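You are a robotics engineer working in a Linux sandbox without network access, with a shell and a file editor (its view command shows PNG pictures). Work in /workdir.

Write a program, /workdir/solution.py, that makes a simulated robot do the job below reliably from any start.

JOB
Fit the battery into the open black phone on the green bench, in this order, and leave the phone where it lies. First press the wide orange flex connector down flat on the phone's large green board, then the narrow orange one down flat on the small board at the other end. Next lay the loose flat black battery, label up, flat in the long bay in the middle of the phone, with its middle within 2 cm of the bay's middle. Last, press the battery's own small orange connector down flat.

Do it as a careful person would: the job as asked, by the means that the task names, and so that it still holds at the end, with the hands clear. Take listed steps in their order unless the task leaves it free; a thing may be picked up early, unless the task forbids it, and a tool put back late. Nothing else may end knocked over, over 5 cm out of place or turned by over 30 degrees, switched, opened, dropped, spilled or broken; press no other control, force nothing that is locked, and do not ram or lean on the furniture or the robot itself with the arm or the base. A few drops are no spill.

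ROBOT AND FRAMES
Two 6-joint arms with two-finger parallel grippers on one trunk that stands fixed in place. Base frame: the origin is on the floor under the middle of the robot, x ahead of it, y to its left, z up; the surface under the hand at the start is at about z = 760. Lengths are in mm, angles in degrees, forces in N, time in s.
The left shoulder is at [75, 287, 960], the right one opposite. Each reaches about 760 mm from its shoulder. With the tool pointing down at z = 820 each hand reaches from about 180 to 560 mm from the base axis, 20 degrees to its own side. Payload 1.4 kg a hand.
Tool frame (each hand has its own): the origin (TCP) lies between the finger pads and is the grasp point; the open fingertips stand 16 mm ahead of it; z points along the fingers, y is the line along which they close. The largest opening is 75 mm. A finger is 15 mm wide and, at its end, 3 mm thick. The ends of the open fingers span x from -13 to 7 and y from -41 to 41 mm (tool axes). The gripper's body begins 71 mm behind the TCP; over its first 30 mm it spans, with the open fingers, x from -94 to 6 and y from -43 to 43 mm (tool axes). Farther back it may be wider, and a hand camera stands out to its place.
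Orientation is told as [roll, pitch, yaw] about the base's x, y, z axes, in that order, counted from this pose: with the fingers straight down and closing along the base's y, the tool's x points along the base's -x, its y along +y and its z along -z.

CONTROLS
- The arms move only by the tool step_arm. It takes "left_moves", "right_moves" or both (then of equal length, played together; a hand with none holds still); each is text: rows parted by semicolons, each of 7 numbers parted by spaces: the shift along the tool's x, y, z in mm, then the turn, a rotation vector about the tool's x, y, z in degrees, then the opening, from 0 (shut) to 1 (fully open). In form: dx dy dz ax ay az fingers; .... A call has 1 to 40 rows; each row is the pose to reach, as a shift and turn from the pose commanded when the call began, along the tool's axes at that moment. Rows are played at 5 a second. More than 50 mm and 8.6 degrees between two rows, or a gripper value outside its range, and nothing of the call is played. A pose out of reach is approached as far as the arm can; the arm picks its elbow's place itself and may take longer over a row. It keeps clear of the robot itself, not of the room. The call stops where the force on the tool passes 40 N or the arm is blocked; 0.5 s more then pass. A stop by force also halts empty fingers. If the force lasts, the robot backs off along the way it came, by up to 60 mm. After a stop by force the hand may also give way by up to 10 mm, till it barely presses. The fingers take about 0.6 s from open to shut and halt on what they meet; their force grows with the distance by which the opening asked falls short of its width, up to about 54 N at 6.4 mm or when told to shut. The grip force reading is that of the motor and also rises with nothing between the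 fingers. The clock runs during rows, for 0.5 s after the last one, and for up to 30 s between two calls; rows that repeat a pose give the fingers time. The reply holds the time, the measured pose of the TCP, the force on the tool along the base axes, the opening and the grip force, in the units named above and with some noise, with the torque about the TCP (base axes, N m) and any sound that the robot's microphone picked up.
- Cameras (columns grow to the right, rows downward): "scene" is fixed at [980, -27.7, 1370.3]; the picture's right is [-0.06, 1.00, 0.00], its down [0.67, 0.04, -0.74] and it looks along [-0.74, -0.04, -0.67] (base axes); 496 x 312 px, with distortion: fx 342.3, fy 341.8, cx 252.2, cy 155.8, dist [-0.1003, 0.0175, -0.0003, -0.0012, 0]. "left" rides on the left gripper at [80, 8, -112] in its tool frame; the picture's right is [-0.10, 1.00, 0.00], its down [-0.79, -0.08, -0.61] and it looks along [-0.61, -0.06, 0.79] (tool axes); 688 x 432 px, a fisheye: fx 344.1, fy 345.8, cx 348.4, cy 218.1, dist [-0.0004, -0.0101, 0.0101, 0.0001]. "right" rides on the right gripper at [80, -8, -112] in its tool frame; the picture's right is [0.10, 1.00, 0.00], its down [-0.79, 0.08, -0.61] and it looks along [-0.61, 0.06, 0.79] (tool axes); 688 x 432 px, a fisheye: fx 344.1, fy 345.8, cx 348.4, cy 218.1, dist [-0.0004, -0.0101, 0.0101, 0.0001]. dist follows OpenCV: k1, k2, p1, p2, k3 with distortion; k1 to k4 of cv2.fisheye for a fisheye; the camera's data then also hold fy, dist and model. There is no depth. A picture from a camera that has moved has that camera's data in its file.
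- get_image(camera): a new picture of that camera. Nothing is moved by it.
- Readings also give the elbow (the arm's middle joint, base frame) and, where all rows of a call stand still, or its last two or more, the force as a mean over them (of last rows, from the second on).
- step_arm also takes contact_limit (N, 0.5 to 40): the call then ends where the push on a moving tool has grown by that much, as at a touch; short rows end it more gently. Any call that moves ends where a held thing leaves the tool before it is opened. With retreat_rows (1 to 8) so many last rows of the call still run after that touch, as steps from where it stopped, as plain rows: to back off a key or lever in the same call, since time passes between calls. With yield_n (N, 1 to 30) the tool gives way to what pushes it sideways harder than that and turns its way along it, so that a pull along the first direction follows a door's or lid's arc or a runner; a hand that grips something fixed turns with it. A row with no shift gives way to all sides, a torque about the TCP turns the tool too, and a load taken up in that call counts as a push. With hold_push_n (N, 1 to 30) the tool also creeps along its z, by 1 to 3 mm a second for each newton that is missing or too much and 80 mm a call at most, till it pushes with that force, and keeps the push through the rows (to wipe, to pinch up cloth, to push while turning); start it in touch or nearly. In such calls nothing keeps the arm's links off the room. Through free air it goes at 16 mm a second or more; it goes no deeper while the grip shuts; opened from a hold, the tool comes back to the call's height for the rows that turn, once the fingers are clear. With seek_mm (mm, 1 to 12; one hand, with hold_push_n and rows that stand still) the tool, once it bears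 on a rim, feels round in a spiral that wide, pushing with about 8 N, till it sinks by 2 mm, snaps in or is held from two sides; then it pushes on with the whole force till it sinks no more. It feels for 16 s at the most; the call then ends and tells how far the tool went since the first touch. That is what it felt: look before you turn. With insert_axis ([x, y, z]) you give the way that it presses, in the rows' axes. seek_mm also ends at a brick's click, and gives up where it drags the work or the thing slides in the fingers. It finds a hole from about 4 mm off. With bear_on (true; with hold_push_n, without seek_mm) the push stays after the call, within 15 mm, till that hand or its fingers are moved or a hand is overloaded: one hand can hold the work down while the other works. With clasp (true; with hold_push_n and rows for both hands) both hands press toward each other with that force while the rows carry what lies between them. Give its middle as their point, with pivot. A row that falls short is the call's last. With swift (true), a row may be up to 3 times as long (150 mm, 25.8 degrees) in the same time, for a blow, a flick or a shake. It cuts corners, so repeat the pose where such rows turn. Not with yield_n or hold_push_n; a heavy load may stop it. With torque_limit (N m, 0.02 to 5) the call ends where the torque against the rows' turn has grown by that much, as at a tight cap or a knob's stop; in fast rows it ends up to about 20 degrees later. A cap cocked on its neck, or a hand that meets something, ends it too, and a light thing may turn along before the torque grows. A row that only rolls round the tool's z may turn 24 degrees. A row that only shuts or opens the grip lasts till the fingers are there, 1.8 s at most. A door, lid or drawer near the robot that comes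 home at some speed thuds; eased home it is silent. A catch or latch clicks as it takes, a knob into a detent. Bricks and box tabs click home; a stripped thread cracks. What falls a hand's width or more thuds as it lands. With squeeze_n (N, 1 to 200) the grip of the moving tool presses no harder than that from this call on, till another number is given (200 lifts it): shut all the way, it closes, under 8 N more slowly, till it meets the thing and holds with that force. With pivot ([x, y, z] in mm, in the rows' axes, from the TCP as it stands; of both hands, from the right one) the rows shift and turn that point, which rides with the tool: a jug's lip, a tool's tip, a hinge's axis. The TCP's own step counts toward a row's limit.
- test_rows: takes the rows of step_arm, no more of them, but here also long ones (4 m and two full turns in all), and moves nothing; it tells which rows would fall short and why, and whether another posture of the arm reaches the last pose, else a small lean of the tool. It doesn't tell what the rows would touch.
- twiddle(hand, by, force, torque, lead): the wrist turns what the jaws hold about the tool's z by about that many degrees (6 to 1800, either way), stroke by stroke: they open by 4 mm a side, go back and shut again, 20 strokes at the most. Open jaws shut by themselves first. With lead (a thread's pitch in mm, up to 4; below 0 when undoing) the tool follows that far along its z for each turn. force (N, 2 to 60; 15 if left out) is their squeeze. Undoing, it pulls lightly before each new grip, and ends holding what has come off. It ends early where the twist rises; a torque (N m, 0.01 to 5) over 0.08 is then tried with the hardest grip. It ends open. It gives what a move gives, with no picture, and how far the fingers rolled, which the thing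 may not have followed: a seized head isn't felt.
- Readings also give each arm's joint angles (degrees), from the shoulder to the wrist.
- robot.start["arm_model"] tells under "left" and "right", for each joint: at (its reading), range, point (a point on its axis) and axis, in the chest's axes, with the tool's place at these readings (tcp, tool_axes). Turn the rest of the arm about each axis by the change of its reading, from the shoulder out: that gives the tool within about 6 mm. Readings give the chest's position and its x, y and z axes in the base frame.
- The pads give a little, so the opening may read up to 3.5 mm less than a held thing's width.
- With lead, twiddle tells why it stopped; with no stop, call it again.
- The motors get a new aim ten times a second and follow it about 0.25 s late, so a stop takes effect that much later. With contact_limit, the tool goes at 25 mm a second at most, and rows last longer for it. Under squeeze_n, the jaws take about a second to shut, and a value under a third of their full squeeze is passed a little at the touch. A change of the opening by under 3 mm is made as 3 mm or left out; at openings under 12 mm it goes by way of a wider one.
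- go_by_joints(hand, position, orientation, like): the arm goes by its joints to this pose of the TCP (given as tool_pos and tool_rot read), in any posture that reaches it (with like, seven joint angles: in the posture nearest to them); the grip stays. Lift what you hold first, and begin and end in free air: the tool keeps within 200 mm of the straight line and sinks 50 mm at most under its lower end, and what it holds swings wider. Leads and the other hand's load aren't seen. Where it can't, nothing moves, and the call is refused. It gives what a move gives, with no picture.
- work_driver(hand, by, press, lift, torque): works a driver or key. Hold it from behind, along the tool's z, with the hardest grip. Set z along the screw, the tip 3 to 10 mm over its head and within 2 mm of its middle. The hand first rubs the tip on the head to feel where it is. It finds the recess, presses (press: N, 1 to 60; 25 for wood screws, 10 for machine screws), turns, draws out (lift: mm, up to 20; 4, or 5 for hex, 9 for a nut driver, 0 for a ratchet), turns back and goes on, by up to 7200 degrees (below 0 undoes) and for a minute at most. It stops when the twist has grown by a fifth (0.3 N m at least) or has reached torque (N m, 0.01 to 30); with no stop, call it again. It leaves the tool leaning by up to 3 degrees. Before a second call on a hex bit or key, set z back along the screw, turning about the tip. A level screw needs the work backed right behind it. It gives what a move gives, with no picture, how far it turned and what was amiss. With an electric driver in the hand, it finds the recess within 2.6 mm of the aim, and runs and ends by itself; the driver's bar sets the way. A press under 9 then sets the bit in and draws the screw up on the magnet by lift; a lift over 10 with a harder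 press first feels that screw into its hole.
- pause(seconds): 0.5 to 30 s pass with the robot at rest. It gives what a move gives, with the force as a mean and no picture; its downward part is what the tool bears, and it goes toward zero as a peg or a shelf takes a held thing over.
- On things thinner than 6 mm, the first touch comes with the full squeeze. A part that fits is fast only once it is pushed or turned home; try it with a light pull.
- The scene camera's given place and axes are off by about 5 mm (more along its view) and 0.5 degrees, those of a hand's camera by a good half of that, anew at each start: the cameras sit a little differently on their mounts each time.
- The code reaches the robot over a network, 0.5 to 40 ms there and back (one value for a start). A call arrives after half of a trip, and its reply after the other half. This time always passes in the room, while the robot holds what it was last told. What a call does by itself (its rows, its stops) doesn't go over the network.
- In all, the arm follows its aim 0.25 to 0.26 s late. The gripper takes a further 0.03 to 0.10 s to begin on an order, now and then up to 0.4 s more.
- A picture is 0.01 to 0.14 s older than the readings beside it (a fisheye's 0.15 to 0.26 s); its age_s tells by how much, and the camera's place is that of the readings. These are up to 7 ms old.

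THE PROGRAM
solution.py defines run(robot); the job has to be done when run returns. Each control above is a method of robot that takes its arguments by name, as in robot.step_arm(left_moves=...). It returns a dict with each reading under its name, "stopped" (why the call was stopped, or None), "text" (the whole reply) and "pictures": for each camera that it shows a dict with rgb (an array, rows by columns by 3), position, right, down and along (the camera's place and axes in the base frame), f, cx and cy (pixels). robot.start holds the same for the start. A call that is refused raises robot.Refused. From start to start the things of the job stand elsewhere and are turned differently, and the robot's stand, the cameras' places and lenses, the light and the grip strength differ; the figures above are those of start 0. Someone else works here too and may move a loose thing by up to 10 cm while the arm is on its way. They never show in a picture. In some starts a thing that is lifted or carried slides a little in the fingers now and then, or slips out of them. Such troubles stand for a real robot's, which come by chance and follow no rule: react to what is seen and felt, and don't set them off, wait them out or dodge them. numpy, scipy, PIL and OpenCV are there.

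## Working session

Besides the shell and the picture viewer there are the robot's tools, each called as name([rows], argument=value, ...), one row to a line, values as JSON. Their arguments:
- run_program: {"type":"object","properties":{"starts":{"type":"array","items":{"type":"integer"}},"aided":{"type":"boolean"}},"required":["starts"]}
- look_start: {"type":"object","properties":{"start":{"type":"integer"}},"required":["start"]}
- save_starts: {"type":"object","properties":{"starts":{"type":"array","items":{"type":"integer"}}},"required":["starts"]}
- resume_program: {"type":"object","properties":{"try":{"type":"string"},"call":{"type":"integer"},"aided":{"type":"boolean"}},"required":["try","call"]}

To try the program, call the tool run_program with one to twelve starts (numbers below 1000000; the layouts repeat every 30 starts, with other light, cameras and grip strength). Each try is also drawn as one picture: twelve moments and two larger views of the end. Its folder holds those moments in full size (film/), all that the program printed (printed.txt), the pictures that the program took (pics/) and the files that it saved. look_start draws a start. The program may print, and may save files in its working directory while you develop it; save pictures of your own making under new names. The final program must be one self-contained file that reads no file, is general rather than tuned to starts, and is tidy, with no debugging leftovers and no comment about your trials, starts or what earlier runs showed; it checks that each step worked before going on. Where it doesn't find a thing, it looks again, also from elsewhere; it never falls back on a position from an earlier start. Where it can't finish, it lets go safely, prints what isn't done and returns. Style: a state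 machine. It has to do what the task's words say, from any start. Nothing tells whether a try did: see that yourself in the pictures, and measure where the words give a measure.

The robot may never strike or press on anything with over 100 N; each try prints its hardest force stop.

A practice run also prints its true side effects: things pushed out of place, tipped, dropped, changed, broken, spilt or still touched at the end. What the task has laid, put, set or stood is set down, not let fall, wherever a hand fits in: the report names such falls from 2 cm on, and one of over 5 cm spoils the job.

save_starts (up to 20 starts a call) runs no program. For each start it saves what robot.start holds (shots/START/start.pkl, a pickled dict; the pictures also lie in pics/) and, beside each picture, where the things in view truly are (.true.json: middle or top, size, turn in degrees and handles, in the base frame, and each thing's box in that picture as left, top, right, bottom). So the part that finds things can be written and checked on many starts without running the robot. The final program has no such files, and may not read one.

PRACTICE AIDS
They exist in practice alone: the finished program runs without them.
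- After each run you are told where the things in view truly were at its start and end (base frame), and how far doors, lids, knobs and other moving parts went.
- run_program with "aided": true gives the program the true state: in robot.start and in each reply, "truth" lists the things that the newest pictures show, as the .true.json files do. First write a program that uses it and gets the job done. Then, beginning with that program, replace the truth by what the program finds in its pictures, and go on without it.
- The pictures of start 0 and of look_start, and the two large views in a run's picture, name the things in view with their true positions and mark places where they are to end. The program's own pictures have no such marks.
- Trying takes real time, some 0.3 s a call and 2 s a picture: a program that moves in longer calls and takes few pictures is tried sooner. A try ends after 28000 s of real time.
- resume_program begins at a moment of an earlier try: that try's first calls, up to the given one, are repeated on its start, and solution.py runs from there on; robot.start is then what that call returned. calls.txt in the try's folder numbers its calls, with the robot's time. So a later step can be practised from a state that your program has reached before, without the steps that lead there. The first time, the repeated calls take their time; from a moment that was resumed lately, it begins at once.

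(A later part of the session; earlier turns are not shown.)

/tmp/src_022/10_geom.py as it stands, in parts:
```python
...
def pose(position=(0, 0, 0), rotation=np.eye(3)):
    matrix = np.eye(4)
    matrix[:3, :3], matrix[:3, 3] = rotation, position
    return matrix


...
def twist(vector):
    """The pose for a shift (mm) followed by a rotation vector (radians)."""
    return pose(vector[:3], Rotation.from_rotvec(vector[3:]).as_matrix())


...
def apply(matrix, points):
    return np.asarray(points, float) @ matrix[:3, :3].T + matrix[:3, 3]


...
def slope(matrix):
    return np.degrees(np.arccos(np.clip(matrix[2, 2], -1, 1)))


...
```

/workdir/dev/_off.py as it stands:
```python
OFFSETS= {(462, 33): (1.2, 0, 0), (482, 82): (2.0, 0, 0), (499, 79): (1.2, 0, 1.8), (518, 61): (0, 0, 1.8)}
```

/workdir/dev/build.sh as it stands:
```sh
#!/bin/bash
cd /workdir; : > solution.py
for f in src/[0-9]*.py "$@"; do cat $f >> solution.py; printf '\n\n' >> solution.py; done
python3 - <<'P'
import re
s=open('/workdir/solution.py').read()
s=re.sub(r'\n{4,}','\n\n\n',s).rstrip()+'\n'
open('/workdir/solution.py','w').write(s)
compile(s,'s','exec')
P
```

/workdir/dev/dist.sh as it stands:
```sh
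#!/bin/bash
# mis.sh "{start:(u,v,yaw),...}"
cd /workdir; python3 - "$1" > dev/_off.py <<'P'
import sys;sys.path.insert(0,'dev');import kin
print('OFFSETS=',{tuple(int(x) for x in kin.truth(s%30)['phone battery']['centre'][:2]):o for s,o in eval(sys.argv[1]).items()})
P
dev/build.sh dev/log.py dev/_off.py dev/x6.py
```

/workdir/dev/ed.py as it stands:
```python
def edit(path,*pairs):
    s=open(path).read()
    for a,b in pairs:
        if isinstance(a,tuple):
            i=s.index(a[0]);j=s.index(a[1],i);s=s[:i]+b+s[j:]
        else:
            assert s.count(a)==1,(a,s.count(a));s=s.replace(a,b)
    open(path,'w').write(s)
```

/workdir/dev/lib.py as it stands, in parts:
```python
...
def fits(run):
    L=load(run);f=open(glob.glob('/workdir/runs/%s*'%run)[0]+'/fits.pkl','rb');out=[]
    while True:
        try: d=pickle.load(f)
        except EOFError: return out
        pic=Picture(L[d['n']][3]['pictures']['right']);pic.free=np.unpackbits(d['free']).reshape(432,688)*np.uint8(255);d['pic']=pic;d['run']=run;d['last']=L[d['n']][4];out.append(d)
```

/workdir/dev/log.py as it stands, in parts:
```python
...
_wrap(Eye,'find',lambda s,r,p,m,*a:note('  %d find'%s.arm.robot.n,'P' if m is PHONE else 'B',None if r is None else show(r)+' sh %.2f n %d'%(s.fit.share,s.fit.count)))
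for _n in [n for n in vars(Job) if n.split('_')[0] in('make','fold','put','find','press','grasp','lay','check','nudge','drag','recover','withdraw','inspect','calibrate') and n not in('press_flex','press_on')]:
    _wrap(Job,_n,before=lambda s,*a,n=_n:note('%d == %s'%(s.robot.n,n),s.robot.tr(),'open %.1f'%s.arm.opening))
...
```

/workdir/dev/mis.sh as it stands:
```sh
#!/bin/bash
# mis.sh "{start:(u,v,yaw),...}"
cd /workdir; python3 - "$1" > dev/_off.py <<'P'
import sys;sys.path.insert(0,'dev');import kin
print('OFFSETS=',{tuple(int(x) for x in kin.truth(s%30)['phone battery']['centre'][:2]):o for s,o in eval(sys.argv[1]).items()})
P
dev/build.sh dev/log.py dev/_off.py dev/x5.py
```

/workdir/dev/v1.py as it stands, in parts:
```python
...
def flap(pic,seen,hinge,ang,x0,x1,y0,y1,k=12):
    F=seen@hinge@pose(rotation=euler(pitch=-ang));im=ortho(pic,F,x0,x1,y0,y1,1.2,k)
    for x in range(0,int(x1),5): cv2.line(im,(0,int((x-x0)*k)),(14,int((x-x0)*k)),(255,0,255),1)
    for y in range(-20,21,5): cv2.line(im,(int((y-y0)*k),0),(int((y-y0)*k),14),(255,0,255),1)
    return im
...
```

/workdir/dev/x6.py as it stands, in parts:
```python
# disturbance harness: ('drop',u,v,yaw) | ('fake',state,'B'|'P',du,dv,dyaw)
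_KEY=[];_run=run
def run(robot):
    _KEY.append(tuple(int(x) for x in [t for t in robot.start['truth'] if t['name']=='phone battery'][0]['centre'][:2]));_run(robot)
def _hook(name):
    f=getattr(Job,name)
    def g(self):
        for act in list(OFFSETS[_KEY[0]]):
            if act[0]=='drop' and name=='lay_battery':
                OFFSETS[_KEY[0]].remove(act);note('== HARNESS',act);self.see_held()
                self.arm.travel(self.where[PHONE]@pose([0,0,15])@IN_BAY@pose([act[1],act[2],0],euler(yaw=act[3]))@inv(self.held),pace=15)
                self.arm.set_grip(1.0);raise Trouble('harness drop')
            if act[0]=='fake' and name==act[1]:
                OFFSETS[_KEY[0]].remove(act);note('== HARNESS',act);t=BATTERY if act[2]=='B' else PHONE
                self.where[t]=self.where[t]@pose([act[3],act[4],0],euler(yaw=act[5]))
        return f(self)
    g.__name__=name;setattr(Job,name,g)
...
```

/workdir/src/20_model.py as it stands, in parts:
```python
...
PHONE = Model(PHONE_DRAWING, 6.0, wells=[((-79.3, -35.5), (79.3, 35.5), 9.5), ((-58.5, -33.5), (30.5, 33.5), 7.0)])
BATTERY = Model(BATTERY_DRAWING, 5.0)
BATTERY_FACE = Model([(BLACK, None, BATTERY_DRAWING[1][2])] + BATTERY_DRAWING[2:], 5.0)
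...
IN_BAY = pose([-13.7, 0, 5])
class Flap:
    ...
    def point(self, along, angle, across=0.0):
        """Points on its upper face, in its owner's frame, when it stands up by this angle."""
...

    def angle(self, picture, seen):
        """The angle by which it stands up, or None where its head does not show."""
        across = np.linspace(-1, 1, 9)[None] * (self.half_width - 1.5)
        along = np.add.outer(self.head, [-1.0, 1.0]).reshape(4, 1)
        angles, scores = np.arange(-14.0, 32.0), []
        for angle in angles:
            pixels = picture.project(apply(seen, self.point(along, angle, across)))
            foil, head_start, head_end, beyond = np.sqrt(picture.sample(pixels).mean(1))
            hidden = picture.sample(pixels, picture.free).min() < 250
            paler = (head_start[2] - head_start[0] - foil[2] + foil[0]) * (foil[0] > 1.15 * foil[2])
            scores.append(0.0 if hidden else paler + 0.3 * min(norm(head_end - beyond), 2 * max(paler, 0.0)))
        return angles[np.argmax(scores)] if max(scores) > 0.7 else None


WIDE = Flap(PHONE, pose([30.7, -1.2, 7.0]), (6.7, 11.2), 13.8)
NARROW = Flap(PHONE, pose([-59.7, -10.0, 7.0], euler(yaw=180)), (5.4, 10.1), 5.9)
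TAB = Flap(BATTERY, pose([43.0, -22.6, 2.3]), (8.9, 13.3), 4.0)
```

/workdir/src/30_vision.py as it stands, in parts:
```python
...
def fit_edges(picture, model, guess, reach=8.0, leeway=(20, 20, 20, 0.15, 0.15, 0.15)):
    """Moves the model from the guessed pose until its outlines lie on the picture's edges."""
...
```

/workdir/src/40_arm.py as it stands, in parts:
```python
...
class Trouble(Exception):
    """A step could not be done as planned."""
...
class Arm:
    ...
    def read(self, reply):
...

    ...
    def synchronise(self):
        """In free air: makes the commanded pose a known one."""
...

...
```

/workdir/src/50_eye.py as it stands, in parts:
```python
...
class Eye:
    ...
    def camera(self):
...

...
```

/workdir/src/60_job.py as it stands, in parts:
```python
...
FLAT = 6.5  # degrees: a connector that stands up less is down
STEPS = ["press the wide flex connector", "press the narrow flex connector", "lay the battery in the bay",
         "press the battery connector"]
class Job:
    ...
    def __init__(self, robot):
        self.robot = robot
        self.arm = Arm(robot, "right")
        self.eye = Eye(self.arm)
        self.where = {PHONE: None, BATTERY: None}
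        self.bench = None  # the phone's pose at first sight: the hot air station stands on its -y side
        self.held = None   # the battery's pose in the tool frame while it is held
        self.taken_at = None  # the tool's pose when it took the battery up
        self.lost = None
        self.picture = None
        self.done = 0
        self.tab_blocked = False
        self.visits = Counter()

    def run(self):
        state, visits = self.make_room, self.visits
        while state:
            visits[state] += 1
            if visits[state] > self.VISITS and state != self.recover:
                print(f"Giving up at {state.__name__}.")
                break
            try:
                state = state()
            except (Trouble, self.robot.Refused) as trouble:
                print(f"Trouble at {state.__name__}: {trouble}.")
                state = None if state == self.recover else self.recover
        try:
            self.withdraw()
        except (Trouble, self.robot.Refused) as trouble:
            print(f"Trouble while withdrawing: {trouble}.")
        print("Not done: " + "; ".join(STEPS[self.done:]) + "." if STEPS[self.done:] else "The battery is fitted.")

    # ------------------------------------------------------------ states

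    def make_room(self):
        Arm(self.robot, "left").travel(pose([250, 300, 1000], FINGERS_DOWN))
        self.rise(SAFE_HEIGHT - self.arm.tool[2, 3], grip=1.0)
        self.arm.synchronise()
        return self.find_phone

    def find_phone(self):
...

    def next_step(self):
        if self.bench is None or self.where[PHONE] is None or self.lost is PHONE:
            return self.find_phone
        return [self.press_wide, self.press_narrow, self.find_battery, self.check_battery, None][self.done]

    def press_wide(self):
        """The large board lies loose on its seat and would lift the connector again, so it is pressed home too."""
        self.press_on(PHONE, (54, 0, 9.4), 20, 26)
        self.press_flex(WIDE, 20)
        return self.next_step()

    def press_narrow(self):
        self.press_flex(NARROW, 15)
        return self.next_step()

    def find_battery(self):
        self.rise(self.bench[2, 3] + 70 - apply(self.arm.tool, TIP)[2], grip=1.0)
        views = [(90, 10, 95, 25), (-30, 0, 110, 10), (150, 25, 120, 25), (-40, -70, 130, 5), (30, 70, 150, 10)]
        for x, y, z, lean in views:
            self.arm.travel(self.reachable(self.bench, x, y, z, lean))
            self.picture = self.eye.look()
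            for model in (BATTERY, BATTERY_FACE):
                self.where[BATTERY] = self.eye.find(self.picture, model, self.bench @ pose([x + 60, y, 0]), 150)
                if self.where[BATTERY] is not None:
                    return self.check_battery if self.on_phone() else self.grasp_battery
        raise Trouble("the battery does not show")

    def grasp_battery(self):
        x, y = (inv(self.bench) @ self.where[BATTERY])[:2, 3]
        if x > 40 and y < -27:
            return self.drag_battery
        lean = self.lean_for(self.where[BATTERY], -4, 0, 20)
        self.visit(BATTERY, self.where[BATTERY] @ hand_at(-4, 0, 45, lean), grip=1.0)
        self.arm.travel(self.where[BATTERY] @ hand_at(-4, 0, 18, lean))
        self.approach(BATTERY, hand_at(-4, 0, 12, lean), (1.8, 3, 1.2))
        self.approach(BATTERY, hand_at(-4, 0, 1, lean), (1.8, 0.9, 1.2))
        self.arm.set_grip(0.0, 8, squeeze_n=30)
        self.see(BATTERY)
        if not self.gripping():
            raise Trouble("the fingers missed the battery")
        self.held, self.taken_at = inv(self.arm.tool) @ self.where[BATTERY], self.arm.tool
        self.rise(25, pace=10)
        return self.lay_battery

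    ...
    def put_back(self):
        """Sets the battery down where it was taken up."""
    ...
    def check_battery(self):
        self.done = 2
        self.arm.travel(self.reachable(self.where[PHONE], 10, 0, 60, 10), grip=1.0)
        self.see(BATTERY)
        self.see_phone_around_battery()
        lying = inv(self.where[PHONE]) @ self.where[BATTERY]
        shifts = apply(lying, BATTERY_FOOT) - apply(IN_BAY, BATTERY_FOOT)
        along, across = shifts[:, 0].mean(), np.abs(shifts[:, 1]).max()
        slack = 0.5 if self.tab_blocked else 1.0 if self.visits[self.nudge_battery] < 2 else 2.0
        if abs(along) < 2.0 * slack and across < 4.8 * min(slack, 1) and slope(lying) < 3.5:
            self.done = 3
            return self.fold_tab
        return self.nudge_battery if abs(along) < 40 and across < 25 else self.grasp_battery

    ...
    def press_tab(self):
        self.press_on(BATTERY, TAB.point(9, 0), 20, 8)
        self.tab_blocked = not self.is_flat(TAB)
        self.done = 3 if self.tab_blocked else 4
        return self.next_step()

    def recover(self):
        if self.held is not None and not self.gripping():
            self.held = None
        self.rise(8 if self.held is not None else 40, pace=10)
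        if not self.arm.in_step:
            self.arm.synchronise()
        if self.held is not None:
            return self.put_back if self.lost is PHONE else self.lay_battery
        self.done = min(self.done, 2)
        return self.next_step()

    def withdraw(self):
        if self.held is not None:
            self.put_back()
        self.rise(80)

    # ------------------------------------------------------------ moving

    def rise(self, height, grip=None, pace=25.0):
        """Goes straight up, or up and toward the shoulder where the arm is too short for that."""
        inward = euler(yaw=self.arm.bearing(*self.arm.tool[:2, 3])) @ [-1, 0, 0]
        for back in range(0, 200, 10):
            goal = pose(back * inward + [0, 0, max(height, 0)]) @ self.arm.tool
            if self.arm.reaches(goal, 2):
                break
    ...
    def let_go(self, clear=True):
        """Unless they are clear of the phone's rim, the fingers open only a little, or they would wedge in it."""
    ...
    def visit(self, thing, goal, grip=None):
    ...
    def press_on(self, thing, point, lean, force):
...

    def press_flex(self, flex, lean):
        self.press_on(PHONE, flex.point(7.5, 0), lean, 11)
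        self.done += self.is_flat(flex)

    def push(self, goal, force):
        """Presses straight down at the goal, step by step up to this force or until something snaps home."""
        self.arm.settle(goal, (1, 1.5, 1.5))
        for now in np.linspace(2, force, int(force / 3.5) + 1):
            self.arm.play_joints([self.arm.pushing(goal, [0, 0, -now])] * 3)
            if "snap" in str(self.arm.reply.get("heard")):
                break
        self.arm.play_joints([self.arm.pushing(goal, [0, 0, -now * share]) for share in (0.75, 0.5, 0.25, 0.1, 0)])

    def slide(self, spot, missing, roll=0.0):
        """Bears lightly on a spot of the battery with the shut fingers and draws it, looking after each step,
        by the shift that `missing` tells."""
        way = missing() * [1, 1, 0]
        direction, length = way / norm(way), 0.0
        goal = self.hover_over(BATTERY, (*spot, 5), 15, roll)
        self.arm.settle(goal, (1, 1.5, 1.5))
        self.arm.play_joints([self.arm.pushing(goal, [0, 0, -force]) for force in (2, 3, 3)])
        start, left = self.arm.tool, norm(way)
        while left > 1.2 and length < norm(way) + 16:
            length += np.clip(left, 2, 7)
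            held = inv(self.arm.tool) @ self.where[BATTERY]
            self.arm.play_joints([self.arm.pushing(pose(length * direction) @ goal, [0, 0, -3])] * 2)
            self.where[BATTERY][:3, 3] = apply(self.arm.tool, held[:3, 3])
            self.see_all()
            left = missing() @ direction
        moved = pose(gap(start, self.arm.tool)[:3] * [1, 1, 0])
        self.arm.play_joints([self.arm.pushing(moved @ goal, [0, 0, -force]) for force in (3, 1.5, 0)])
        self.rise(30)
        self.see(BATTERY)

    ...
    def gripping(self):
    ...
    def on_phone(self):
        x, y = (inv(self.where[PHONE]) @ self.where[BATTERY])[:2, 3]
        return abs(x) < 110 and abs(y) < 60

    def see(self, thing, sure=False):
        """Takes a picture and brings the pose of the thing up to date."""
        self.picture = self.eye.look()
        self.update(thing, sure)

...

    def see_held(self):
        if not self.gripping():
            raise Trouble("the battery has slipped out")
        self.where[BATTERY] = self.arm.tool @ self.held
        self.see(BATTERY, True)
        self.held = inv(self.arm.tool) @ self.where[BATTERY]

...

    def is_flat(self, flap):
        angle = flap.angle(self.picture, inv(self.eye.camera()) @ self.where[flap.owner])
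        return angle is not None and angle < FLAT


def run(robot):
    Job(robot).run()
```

```bash
cd /workdir; cat > dev/z4.py <<'P'
exec(open('dev/lib.py').read())
runs=[os.path.basename(r) for p in sys.argv[1:] for r in sorted(glob.glob('runs/%s*'%p))]
lee=(20,20,20,.06,.06,.1);rng=np.random.default_rng(0);res={}
shifts=[pose(s) for s in product((-7,0,7),(-4,0,4),(-4,4))]
for r in runs:
    for b in fits(r)[::2]:
        if b['thing']=='B' and b['on'] and not b['held'] and b['share']>.84 and b['done']>=3:
            for k in range(2):
                g=b['seen']@twist(rng.normal(0,1,6)*[3,3,3,.02,.02,.02])
                one=fit_edges(b['pic'],BATTERY_FACE,g,10,lee);al=[one]+[fit_edges(b['pic'],BATTERY_FACE,g@s,10,lee) for s in shifts]
                tilt=lambda f:slope(inv(g)@f.seen)
                for name,f in dict(now=one if one.share>=.78 else max(al,key=lambda f:f.count),count=max(al,key=lambda f:f.count),pen=max(al,key=lambda f:f.count-tilt(f)),pen2=max(al,key=lambda f:f.count-2*tilt(f))).items():
                    d=inv(b['seen'])@f.seen;res.setdefault(name,[]).append([norm(apply(d,[52,-22,5])-[52,-22,5]),slope(d)])
for k,v in res.items():
    v=np.array(v);print(k,len(v),(v[:,0]>1.5).mean().round(3),(v[:,1]>2.5).mean().round(3),np.percentile(v,[50,95,99],axis=0).T.ravel())
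P
time python3 dev/z4.py 022 026
```

```text
now 118 0.008 0.008 [0.01 0.03 0.07 0.02 0.06 0.1 ]
count 118 0.008 0.008 [0.01 0.03 0.07 0.02 0.06 0.08]
pen 118 0.008 0.008 [0.01 0.03 0.08 0.03 0.07 0.11]
pen2 118 0.008 0.008 [0.01 0.03 0.08 0.03 0.07 0.11]
real	0m14.959s
user	0m14.943s
sys	0m0.216s
```

```bash
cd /workdir; cp -r src /tmp/src_026; python3 - <<'P'
import sys; sys.path.insert(0,'dev')
from ed import edit
edit('src/60_job.py',
 (("        self.bench = None  #","    # ------------------------------------------------------------ states"),
 '''        self.bench = None  # the phone's pose at first sight: the hot air station stands on its -y side
        self.held = None  # the battery's pose in the tool frame while it is held
        self.taken_at = None  # the tool's pose when it took the battery up
        self.lost = None  # the thing that did not show at the last look
        self.picture = None
        self.done = 0  # how many of the steps are done
        self.tab_blocked = False
        self.state = self.make_room
        self.visits = Counter()

    def run(self):
        while self.state:
            self.visits[self.state] += 1
            if self.visits[self.state] > self.VISITS and self.state != self.recover:
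                print(f"Giving up at {self.state.__name__}.")
                break
            try:
                self.state = self.state()
            except (Trouble, self.robot.Refused) as trouble:
                print(f"Trouble at {self.state.__name__}: {trouble}.")
                self.state = None if self.state == self.recover else self.recover
        try:
            self.withdraw()
        except (Trouble, self.robot.Refused) as trouble:
            print(f"Trouble while withdrawing: {trouble}.")
        print("Not done: " + "; ".join(STEPS[self.done:]) + "." if STEPS[self.done:] else "The battery is fitted.")

    def next_step(self):
        if self.bench is None or self.where[PHONE] is None or self.lost is PHONE:
            return self.find_phone
        return [self.press_wide, self.press_narrow, self.find_battery, self.check_battery, None][self.done]

'''),
 ('''    def next_step(self):
        if self.bench is None or self.where[PHONE] is None or self.lost is PHONE:
            return self.find_phone
        return [self.press_wide, self.press_narrow, self.find_battery, self.check_battery, None][self.done]

    def press_wide''','    def press_wide'),
 ("        self.press_flex(WIDE, 20)\n","        if self.press_flat(WIDE, 7.5, 20, 11):\n            self.done = 1\n"),
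 ("        self.press_flex(NARROW, 15)\n","        if self.press_flat(NARROW, 7.5, 15, 11):\n            self.done = 2\n"),
 ("return self.check_battery if self.on_phone() else self.grasp_battery","return self.check_battery if self.near_bay() else self.grasp_battery"),
 (("        self.see(BATTERY)\n        if not self.gripping():","        self.rise(25, pace=10)"),
 '''        if not self.gripping():
            raise Trouble("the fingers missed the battery")
        self.held, self.taken_at = inv(self.arm.tool) @ self.where[BATTERY], self.arm.tool
        self.see_held(sure=False)
'''),
 ("return self.nudge_battery if abs(along) < 40 and across < 25 else self.grasp_battery","return self.nudge_battery if self.near_bay() else self.grasp_battery"),
 ('''        self.press_on(BATTERY, TAB.point(9, 0), 20, 8)
        self.tab_blocked = not self.is_flat(TAB)
''','''        self.tab_blocked = not self.press_flat(TAB, 9, 20, 8)
'''),
 (("    def recover(self):","    # ------------------------------------------------------------ moving"),
 '''    def recover(self):
        """Frees the hand. A battery that is still held is carried on, or put back to be taken anew."""
        carrying = self.held is not None and self.gripping()
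        if carrying:
            self.rise(8, pace=10)
        elif self.arm.grip == 0 and self.arm.opening > 5:
            self.let_go()
        else:
            self.held = None
            self.rise(40, pace=10)
        if not self.arm.in_step:
            self.arm.synchronise()
        if carrying:
            return self.lay_battery if self.lost is None and self.visits[self.lay_battery] % 2 else self.put_back
        self.done = min(self.done, 2)
        return self.next_step()

    def withdraw(self):
        if self.held is not None:
            self.put_back()
        self.rise(80)

'''),
 (("    def press_flex(self","    def push(self"),
 '''    def press_flat(self, flap, along, lean, force):
        """Presses a connector down, more firmly at each new attempt, and tells whether it then lies flat."""
        self.press_on(flap.owner, flap.point(along, 0), lean, force + 3 * min(self.visits[self.state] - 1, 2))
        for shift in ([0, 0, 0], [0, 0, 12], [0, 12, 0]):
            if any(shift):
                self.visit(flap.owner, pose(shift) @ self.arm.tool)
            angle = flap.angle(self.picture, inv(self.eye.camera()) @ self.where[flap.owner])
            if angle is not None:
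                return angle < FLAT
        return False

'''),
 (("    def is_flat(self","\ndef run(robot)"),""),
 ("        return abs(x) < 110 and abs(y) < 60\n",'''        return abs(x) < 110 and abs(y) < 60

    def near_bay(self):
        x, y = (inv(self.where[PHONE] @ IN_BAY) @ self.where[BATTERY])[:2, 3]
        return abs(x) < 40 and abs(y) < 22
'''),
 ("def see_held(self):","def see_held(self, sure=True):"),("self.see(BATTERY, True)","self.see(BATTERY, sure)"),
 ("            held = inv(self.arm.tool) @ self.where[BATTERY]\n","            middle = apply(inv(self.arm.tool), self.where[BATTERY][:3, 3])\n"),
 ("apply(self.arm.tool, held[:3, 3])","apply(self.arm.tool, middle)"),
 )
edit('dev/log.py',("('press_flex','press_on')","('press_flat','press_on')"))
P
cat > dev/z5.py <<'P'
exec(open('dev/lib.py').read())
import inspect
src=open('src/20_model.py').read();i=src.index('    def angle(');j=src.index('\n\nWIDE')
exec('class _F:\n'+src[i:j].replace('return angles[np.argmax(scores)] if max(scores) > 0.7 else None','return angles[np.argmax(scores)],max(scores)'))
out={}
for r in [os.path.basename(r) for p in sys.argv[1:] for r in sorted(glob.glob('runs/%s*'%p))]:
    T=open('runs/%s/trace.txt'%r).read().split('\n');F={d['n']:d for d in fits(r)}
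    for a,b in zip(T,T[1:]):
        if b.startswith('  angle'):
            d=F[int(a.split()[0])];f=WIDE if 'wide' in b else NARROW if 'narrow' in b else TAB
            out.setdefault(b.split()[1],[]).append(_F.angle(f,d['pic'],d['seen'])[1])
for k,v in out.items(): print(k,np.sort(v).round(1))
P
python3 dev/z5.py 020 022 023 026; tail -c 300 src/60_job.py
```

```text
wide [3.3 3.3 3.8 3.8 3.9 3.9 4.1 4.1 4.2 4.3 4.4 4.6 4.6 4.7 4.7 4.7 4.7 4.8 4.9 4.9 5.  5.1 5.3 5.5]
narrow [3.5 3.6 4.  4.1 4.2 4.3 4.3 4.5 4.7 4.7 4.8 4.8 4.9 5.  5.  5.  5.  5.1 5.1 5.3 5.3 5.4 5.7 5.8]
battery [2.6 3.5 3.8 3.9 4.1 4.1 4.1 4.3 4.4 4.6 4.7]
tab [2.8 3.4 3.4 3.5 4.  4.  4.  4.1 4.2 4.4 5.1 5.6 5.7 5.8 6.2 6.2 6.3 6.4]

        self.update(PHONE, sure)

    def see_both(self, sure=False):
        self.see_held()
        self.see_phone_around_battery(sure)

    def see_all(self):
        self.see(BATTERY)
        if self.on_phone():
            self.see_phone_around_battery()


def run(robot):
    Job(robot).run()
```

```bash
cd /workdir; dev/dist.sh "{1:[('fake','lay_battery','P',-60,170,0)],6:[('drop',10,-6,-6),('fake','fold_tab','B',8,8,5)],7:[('drop',33,4,0)],8:[('drop',58,-8,12)],19:[('fake','lay_battery','P',-20,50,10)]}"
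```

```text
(no output)
```

run_program(starts=[1,6,7,8,19], aided=true)

```text
start 1: the program ran to its end; ended at 112 s after 95 calls; force stops 0; side effects: heat dial is still touched; picture: runs/027_start1/film.png
truly, at the start (base frame, mm): wide flex connector middle [394.0, -71.0, 770.0], turned to 24.1 degrees (shut 0.0, open 100.0); narrow flex connector middle [326.0, -148.0, 770.0], turned to 22.0 degrees (shut 0.0, open 100.0); phone battery middle [478.0, 6.0, 762.0], turned -135.0 degrees; open black phone middle [367.0, -96.0, 766.0], turned -136.0 degrees; battery connector middle [528.0, 23.0, 769.0], turned to 55.0 degrees (shut 0.0, open 100.0); front camera module middle [332.0, -189.0, 762.0], turned -135.0 degrees; charging board middle [311.0, -141.0, 767.0], turned -136.0 degrees; packed screen guard middle [369.0, -94.0, 761.0], turned -136.0 degrees; insulating tape roll middle [270.0, -296.0, 768.0], turned -135.0 degrees; station power switch middle [521.0, -96.0, 859.0], turned to -11.0 degrees (shut -11.0, open 11.0); main board middle [407.0, -57.0, 768.0], turned -138.0 degrees; pry stick middle [273.0, -332.0, 762.0], turned -29.0 degrees; air dial middle [513.0, -92.0, 800.0], turned to 135.0 degrees (shut 0.0, open 270.0); antenna lead middle [180.0, -192.0, 761.0]; screw tray middle [197.0, -345.0, 769.0], turned -135.0 degrees; back cover middle [520.0, -322.0, 761.0], turned -132.0 degrees
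truly, at the end (base frame, mm): wide flex connector middle [394.0, -72.0, 768.0], turned to 1.3 degrees (shut 0.0, open 100.0); narrow flex connector middle [325.0, -149.0, 768.0], turned to 1.4 degrees (shut 0.0, open 100.0); phone battery middle [515.0, 13.0, 762.0], turned -135.0 degrees; open black phone middle [366.0, -97.0, 766.0], turned -136.0 degrees; battery connector middle [565.0, 31.0, 769.0], turned to 54.7 degrees (shut 0.0, open 100.0); heat dial middle [548.0, -57.0, 800.0], turned to 135.0 degrees (shut 0.0, open 270.0); air dial middle [513.0, -92.0, 800.0], turned to 135.0 degrees (shut 0.0, open 270.0); station power switch middle [521.0, -96.0, 859.0], turned to -11.0 degrees (shut -11.0, open 11.0); main board middle [406.0, -58.0, 767.0], turned -138.0 degrees; packed screen guard middle [369.0, -94.0, 761.0], turned -136.0 degrees; hot air station middle [653.0, -141.0, 844.0], turned -135.0 degrees; air hose middle [707.0, -17.0, 693.0]; USB plug middle [375.0, 223.0, 745.0], turned -47.0 degrees; charging board middle [310.0, -142.0, 767.0], turned -136.0 degrees; phone charger middle [407.0, 253.0, 745.0], turned -47.0 degrees; hot air wand middle [694.0, -187.0, 922.0], turned -135.0 degrees
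truly, parts that move: wide flex connector turns from 0 (shut) to 100 (open) degrees: 24.1 at the start, 1.2 to 24.1 on the way, 1.3 at the end; narrow flex connector turns from 0 (shut) to 100 (open) degrees: 22 at the start, 0.4 to 22 on the way, 1.4 at the end; battery connector turns from 0 (shut) to 100 (open) degrees: 55 at the start, 54.7 to 55 on the way, 54.7 at the end; station power switch turns from -11 (shut) to 11 (open) degrees: -11 at the start, -11 to -11 on the way, -11 at the end; air dial turns from 0 (shut) to 270 (open) degrees: 135 at the start, 135 to 135 on the way, 135 at the end; spare socket switch turns from -11 (shut) to 11 (open) degrees: -11 at the start, -11 to -11 on the way, -11 at the end; charger socket switch turns from -11 (shut) to 11 (open) degrees: 11 at the start, 11 to 11 on the way, 11 at the end; tweezer arm turns from 0 (shut) to 4 (open) degrees: -0 at the start, -0 to -0 on the way, -0 at the end
Trouble at lay_battery: the phone is not where it was.
Trouble at put_back: row 1 steps farther than a row can; nothing moved.
Trouble at put_back: row 1 steps farther than a row can; nothing moved.
Trouble at put_back: row 1 steps farther than a row can; nothing moved.
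Trouble at find_phone: row 1 steps farther than a row can; nothing moved.
Trouble at recover: row 1 steps farther than a row can; nothing moved.
Trouble while withdrawing: row 1 steps farther than a row can; nothing moved.
Not done: lay the battery in the bay; press the battery connector.

start 6: the program ran to its end; ended at 172 s after 152 calls; force stops 0; side effects: none; picture: runs/027_start6/film.png
truly, at the start (base frame, mm): wide flex connector middle [465.0, -71.0, 770.0], turned to 24.1 degrees (shut 0.0, open 100.0); narrow flex connector middle [397.0, -148.0, 770.0], turned to 22.0 degrees (shut 0.0, open 100.0); phone battery middle [525.0, 14.0, 762.0], turned -135.0 degrees; open black phone middle [437.0, -96.0, 766.0], turned -136.0 degrees; battery connector middle [575.0, 31.0, 769.0], turned to 55.0 degrees (shut 0.0, open 100.0); insulating tape roll middle [341.0, -296.0, 768.0], turned -135.0 degrees; front camera module middle [402.0, -189.0, 762.0], turned -135.0 degrees; pry stick middle [344.0, -332.0, 762.0], turned -29.0 degrees; charging board middle [382.0, -141.0, 767.0], turned -136.0 degrees; USB plug middle [446.0, 223.0, 745.0], turned -47.0 degrees; screw tray middle [268.0, -345.0, 769.0], turned -135.0 degrees; antenna lead middle [251.0, -192.0, 761.0]; phone charger middle [478.0, 253.0, 745.0], turned -47.0 degrees; cross-head precision screwdriver middle [335.0, -441.0, 767.0], turned -140.0 degrees; packed screen guard middle [440.0, -94.0, 761.0], turned -136.0 degrees; star precision screwdriver middle [358.0, -469.0, 767.0], turned -136.0 degrees
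truly, at the end (base frame, mm): wide flex connector middle [468.0, -68.0, 768.0], turned to 1.4 degrees (shut 0.0, open 100.0); narrow flex connector middle [400.0, -147.0, 768.0], turned to 1.7 degrees (shut 0.0, open 100.0); phone battery middle [430.0, -104.0, 769.0], turned -140.0 degrees; open black phone middle [441.0, -94.0, 766.0], turned -136.0 degrees; battery connector middle [483.0, -89.0, 769.0], turned to -0.0 degrees (shut 0.0, open 100.0); station power switch middle [591.0, -96.0, 859.0], turned to -11.0 degrees (shut -11.0, open 11.0); main board middle [481.0, -55.0, 767.0], turned -138.0 degrees; air dial middle [584.0, -92.0, 800.0], turned to 135.0 degrees (shut 0.0, open 270.0); packed screen guard middle [441.0, -93.0, 761.0], turned -136.0 degrees; heat dial middle [619.0, -57.0, 800.0], turned to 135.0 degrees (shut 0.0, open 270.0); charging board middle [385.0, -139.0, 767.0], turned -136.0 degrees; front camera module middle [402.0, -189.0, 762.0], turned -135.0 degrees; hot air station middle [723.0, -141.0, 844.0], turned -135.0 degrees; insulating tape roll middle [341.0, -296.0, 768.0], turned -135.0 degrees; antenna lead middle [251.0, -192.0, 761.0]; back cover middle [590.0, -322.0, 761.0], turned -132.0 degrees
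truly, parts that move: wide flex connector turns from 0 (shut) to 100 (open) degrees: 24.1 at the start, 1.2 to 24.1 on the way, 1.4 at the end; narrow flex connector turns from 0 (shut) to 100 (open) degrees: 22 at the start, 0.2 to 22 on the way, 1.7 at the end; battery connector turns from 0 (shut) to 100 (open) degrees: 55 at the start, -0 to 55 on the way, -0 at the end; tweezer arm turns from 0 (shut) to 4 (open) degrees: -0 at the start, -0 to -0 on the way, -0 at the end; station power switch turns from -11 (shut) to 11 (open) degrees: -11 at the start, -11 to -11 on the way, -11 at the end; air dial turns from 0 (shut) to 270 (open) degrees: 135 at the start, 135 to 135 on the way, 135 at the end; heat dial turns from 0 (shut) to 270 (open) degrees: 135 at the start, 135 to 135 on the way, 135 at the end; spare socket switch turns from -11 (shut) to 11 (open) degrees: -11 at the start, -11 to -11 on the way, -11 at the end
Trouble at lay_battery: harness drop.
The battery is fitted.

start 7: the program ran to its end; ended at 165 s after 142 calls; force stops 0; side effects: none; picture: runs/027_start7/film.png
truly, at the start (base frame, mm): wide flex connector middle [465.0, -1.0, 770.0], turned to 24.1 degrees (shut 0.0, open 100.0); narrow flex connector middle [397.0, -78.0, 770.0], turned to 22.0 degrees (shut 0.0, open 100.0); phone battery middle [531.0, 91.0, 762.0], turned -135.0 degrees; open black phone middle [437.0, -25.0, 766.0], turned -136.0 degrees; antenna lead middle [251.0, -122.0, 761.0]; USB plug middle [446.0, 293.0, 745.0], turned -47.0 degrees; charging board middle [382.0, -70.0, 767.0], turned -136.0 degrees; main board middle [478.0, 14.0, 768.0], turned -138.0 degrees; packed screen guard middle [440.0, -23.0, 761.0],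 turned -136.0 degrees; phone charger middle [478.0, 323.0, 745.0], turned -47.0 degrees; front camera module middle [402.0, -118.0, 762.0], turned -135.0 degrees; insulating tape roll middle [341.0, -226.0, 768.0], turned -135.0 degrees; screw tray middle [268.0, -274.0, 769.0], turned -135.0 degrees; charger socket switch middle [450.0, 372.0, 739.0], turned to 11.0 degrees (shut -11.0, open 11.0); station power switch middle [591.0, -26.0, 859.0], turned to -11.0 degrees (shut -11.0, open 11.0); pry stick middle [344.0, -261.0, 762.0], turned -29.0 degrees
truly, at the end (base frame, mm): wide flex connector middle [466.0, 1.0, 768.0], turned to 1.4 degrees (shut 0.0, open 100.0); narrow flex connector middle [398.0, -77.0, 768.0], turned to 1.6 degrees (shut 0.0, open 100.0); phone battery middle [427.0, -35.0, 769.0], turned -136.0 degrees; open black phone middle [439.0, -24.0, 766.0], turned -136.0 degrees; battery connector middle [480.0, -15.0, 769.0], turned to -0.0 degrees (shut 0.0, open 100.0); station power switch middle [591.0, -26.0, 859.0], turned to -11.0 degrees (shut -11.0, open 11.0); main board middle [479.0, 15.0, 767.0], turned -138.0 degrees; packed screen guard middle [440.0, -23.0, 761.0], turned -136.0 degrees; air dial middle [584.0, -21.0, 800.0], turned to 135.0 degrees (shut 0.0, open 270.0); charging board middle [383.0, -69.0, 767.0], turned -136.0 degrees; heat dial middle [619.0, 14.0, 800.0], turned to 135.0 degrees (shut 0.0, open 270.0); front camera module middle [402.0, -118.0, 762.0], turned -135.0 degrees; hot air station middle [723.0, -70.0, 844.0], turned -135.0 degrees; insulating tape roll middle [341.0, -226.0, 768.0], turned -135.0 degrees; antenna lead middle [251.0, -122.0, 761.0]; back cover middle [590.0, -251.0, 761.0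], turned -132.0 degrees
truly, parts that move: wide flex connector turns from 0 (shut) to 100 (open) degrees: 24.1 at the start, 1.2 to 24.1 on the way, 1.4 at the end; narrow flex connector turns from 0 (shut) to 100 (open) degrees: 22 at the start, 0.2 to 22 on the way, 1.6 at the end; charger socket switch turns from -11 (shut) to 11 (open) degrees: 11 at the start, 11 to 11 on the way, 11 at the end; station power switch turns from -11 (shut) to 11 (open) degrees: -11 at the start, -11 to -11 on the way, -11 at the end; spare socket switch turns from -11 (shut) to 11 (open) degrees: -11 at the start, -11 to -11 on the way, -11 at the end; air dial turns from 0 (shut) to 270 (open) degrees: 135 at the start, 135 to 135 on the way, 135 at the end; heat dial turns from 0 (shut) to 270 (open) degrees: 135 at the start, 135 to 135 on the way, 135 at the end; tweezer arm turns from 0 (shut) to 4 (open) degrees: -0 at the start, -0 to -0 on the way, -0 at the end
Trouble at lay_battery: harness drop.
The battery is fitted.

start 8: the program ran to its end; ended at 152 s after 130 calls; force stops 0; side effects: none; picture: runs/027_start8/film.png
truly, at the start (base frame, mm): wide flex connector middle [429.0, -107.0, 770.0], turned to 24.1 degrees (shut 0.0, open 100.0); narrow flex connector middle [362.0, -184.0, 770.0], turned to 22.0 degrees (shut 0.0, open 100.0); phone battery middle [513.0, 31.0, 762.0], turned -135.0 degrees; open black phone middle [402.0, -131.0, 766.0], turned -136.0 degrees; charging board middle [346.0, -176.0, 767.0], turned -136.0 degrees; antenna lead middle [215.0, -228.0, 761.0]; insulating tape roll middle [306.0, -332.0, 768.0], turned -135.0 degrees; packed screen guard middle [404.0, -129.0, 761.0], turned -136.0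 degrees; pry stick middle [309.0, -367.0, 762.0], turned -29.0 degrees; main board middle [442.0, -93.0, 768.0], turned -138.0 degrees; screw tray middle [233.0, -380.0, 769.0], turned -135.0 degrees; station power switch middle [556.0, -132.0, 859.0], turned to -11.0 degrees (shut -11.0, open 11.0); USB plug middle [410.0, 187.0, 745.0], turned -47.0 degrees; phone charger middle [442.0, 217.0, 745.0], turned -47.0 degrees; air dial middle [549.0, -127.0, 800.0], turned to 135.0 degrees (shut 0.0, open 270.0); charger socket switch middle [415.0, 266.0, 739.0], turned to 11.0 degrees (shut -11.0, open 11.0)
truly, at the end (base frame, mm): wide flex connector middle [431.0, -105.0, 768.0], turned to 1.4 degrees (shut 0.0, open 100.0); narrow flex connector middle [363.0, -183.0, 768.0], turned to 1.6 degrees (shut 0.0, open 100.0); phone battery middle [392.0, -141.0, 769.0], turned -138.0 degrees; open black phone middle [403.0, -130.0, 766.0], turned -136.0 degrees; battery connector middle [446.0, -124.0, 769.0], turned to -0.0 degrees (shut 0.0, open 100.0); station power switch middle [556.0, -132.0, 859.0], turned to -11.0 degrees (shut -11.0, open 11.0); main board middle [444.0, -92.0, 767.0], turned -138.0 degrees; air dial middle [549.0, -127.0, 800.0], turned to 135.0 degrees (shut 0.0, open 270.0); packed screen guard middle [405.0, -129.0, 761.0], turned -136.0 degrees; heat dial middle [584.0, -92.0, 800.0], turned to 135.0 degrees (shut 0.0, open 270.0); charging board middle [348.0, -175.0, 767.0], turned -136.0 degrees; front camera module middle [367.0, -225.0, 762.0], turned -135.0 degrees; hot air station middle [688.0, -176.0, 844.0], turned -135.0 degrees; insulating tape roll middle [306.0, -332.0, 768.0], turned -135.0 degrees; antenna lead middle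 [215.0, -228.0, 761.0]; back cover middle [555.0, -357.0, 761.0], turned -132.0 degrees
truly, parts that move: wide flex connector turns from 0 (shut) to 100 (open) degrees: 24.1 at the start, 1.2 to 24.1 on the way, 1.4 at the end; narrow flex connector turns from 0 (shut) to 100 (open) degrees: 22 at the start, 0.3 to 22 on the way, 1.6 at the end; station power switch turns from -11 (shut) to 11 (open) degrees: -11 at the start, -11 to -11 on the way, -11 at the end; air dial turns from 0 (shut) to 270 (open) degrees: 135 at the start, 135 to 135 on the way, 135 at the end; charger socket switch turns from -11 (shut) to 11 (open) degrees: 11 at the start, 11 to 11 on the way, 11 at the end; spare socket switch turns from -11 (shut) to 11 (open) degrees: -11 at the start, -11 to -11 on the way, -11 at the end; tweezer arm turns from 0 (shut) to 4 (open) degrees: -0 at the start, -0 to -0 on the way, -0 at the end; heat dial turns from 0 (shut) to 270 (open) degrees: 135 at the start, 135 to 135 on the way, 135 at the end
Trouble at lay_battery: harness drop.
The battery is fitted.

start 19: the program ran to its end; ended at 145 s after 119 calls; force stops 0; side effects: none; picture: runs/027_start19/film.png
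truly, at the start (base frame, mm): wide flex connector middle [465.0, -142.0, 770.0], turned to 24.1 degrees (shut 0.0, open 100.0); narrow flex connector middle [397.0, -219.0, 770.0], turned to 22.0 degrees (shut 0.0, open 100.0); phone battery middle [563.0, -27.0, 762.0], turned -135.0 degrees; open black phone middle [437.0, -167.0, 766.0], turned -136.0 degrees; front camera module middle [402.0, -260.0, 762.0], turned -135.0 degrees; charging board middle [382.0, -212.0, 767.0], turned -136.0 degrees; insulating tape roll middle [341.0, -367.0, 768.0], turned -135.0 degrees; antenna lead middle [251.0, -263.0, 761.0]; pry stick middle [344.0, -403.0, 762.0], turned -29.0 degrees; packed screen guard middle [440.0, -165.0, 761.0], turned -136.0 degrees; screw tray middle [268.0, -416.0, 769.0], turned -135.0 degrees; USB plug middle [446.0, 152.0, 745.0], turned -47.0 degrees; main board middle [478.0, -128.0, 768.0], turned -138.0 degrees; phone charger middle [478.0, 182.0, 745.0], turned -47.0 degrees; cross-head precision screwdriver middle [335.0, -512.0, 767.0], turned -140.0 degrees; station power switch middle [591.0, -167.0, 859.0], turned to -11.0 degrees (shut -11.0, open 11.0)
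truly, at the end (base frame, mm): wide flex connector middle [465.0, -142.0, 768.0], turned to 1.4 degrees (shut 0.0, open 100.0); narrow flex connector middle [397.0, -219.0, 768.0], turned to 1.5 degrees (shut 0.0, open 100.0); phone battery middle [426.0, -177.0, 769.0], turned -137.0 degrees; open black phone middle [438.0, -167.0, 766.0], turned -136.0 degrees; battery connector middle [479.0, -159.0, 769.0], turned to -0.0 degrees (shut 0.0, open 100.0); station power switch middle [591.0, -167.0, 859.0], turned to -11.0 degrees (shut -11.0, open 11.0); main board middle [478.0, -128.0, 767.0], turned -138.0 degrees; packed screen guard middle [440.0, -165.0, 761.0], turned -136.0 degrees; air dial middle [584.0, -163.0, 800.0], turned to 135.0 degrees (shut 0.0, open 270.0); charging board middle [382.0, -211.0, 767.0], turned -136.0 degrees; heat dial middle [619.0, -128.0, 800.0], turned to 135.0 degrees (shut 0.0, open 270.0); front camera module middle [402.0, -260.0, 762.0], turned -135.0 degrees; hot air station middle [723.0, -211.0, 844.0], turned -135.0 degrees; insulating tape roll middle [341.0, -367.0, 768.0], turned -135.0 degrees; antenna lead middle [251.0, -263.0, 761.0]; back cover middle [590.0, -392.0, 761.0], turned -132.0 degrees
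truly, parts that move: wide flex connector turns from 0 (shut) to 100 (open) degrees: 24.1 at the start, 1.2 to 24.1 on the way, 1.4 at the end; narrow flex connector turns from 0 (shut) to 100 (open) degrees: 22 at the start, 0.3 to 22 on the way, 1.5 at the end; station power switch turns from -11 (shut) to 11 (open) degrees: -11 at the start, -11 to -11 on the way, -11 at the end; air dial turns from 0 (shut) to 270 (open) degrees: 135 at the start, 135 to 135 on the way, 135 at the end; spare socket switch turns from -11 (shut) to 11 (open) degrees: -11 at the start, -11 to -11 on the way, -11 at the end; heat dial turns from 0 (shut) to 270 (open) degrees: 135 at the start, 135 to 135 on the way, 135 at the end; tweezer arm turns from 0 (shut) to 4 (open) degrees: -0 at the start, -0 to -0 on the way, -0 at the end; battery connector turns from 0 (shut) to 100 (open) degrees: 55 at the start, -0 to 55 on the way, -0 at the end
Trouble at lay_battery: the phone has moved.
The battery is fitted.
```

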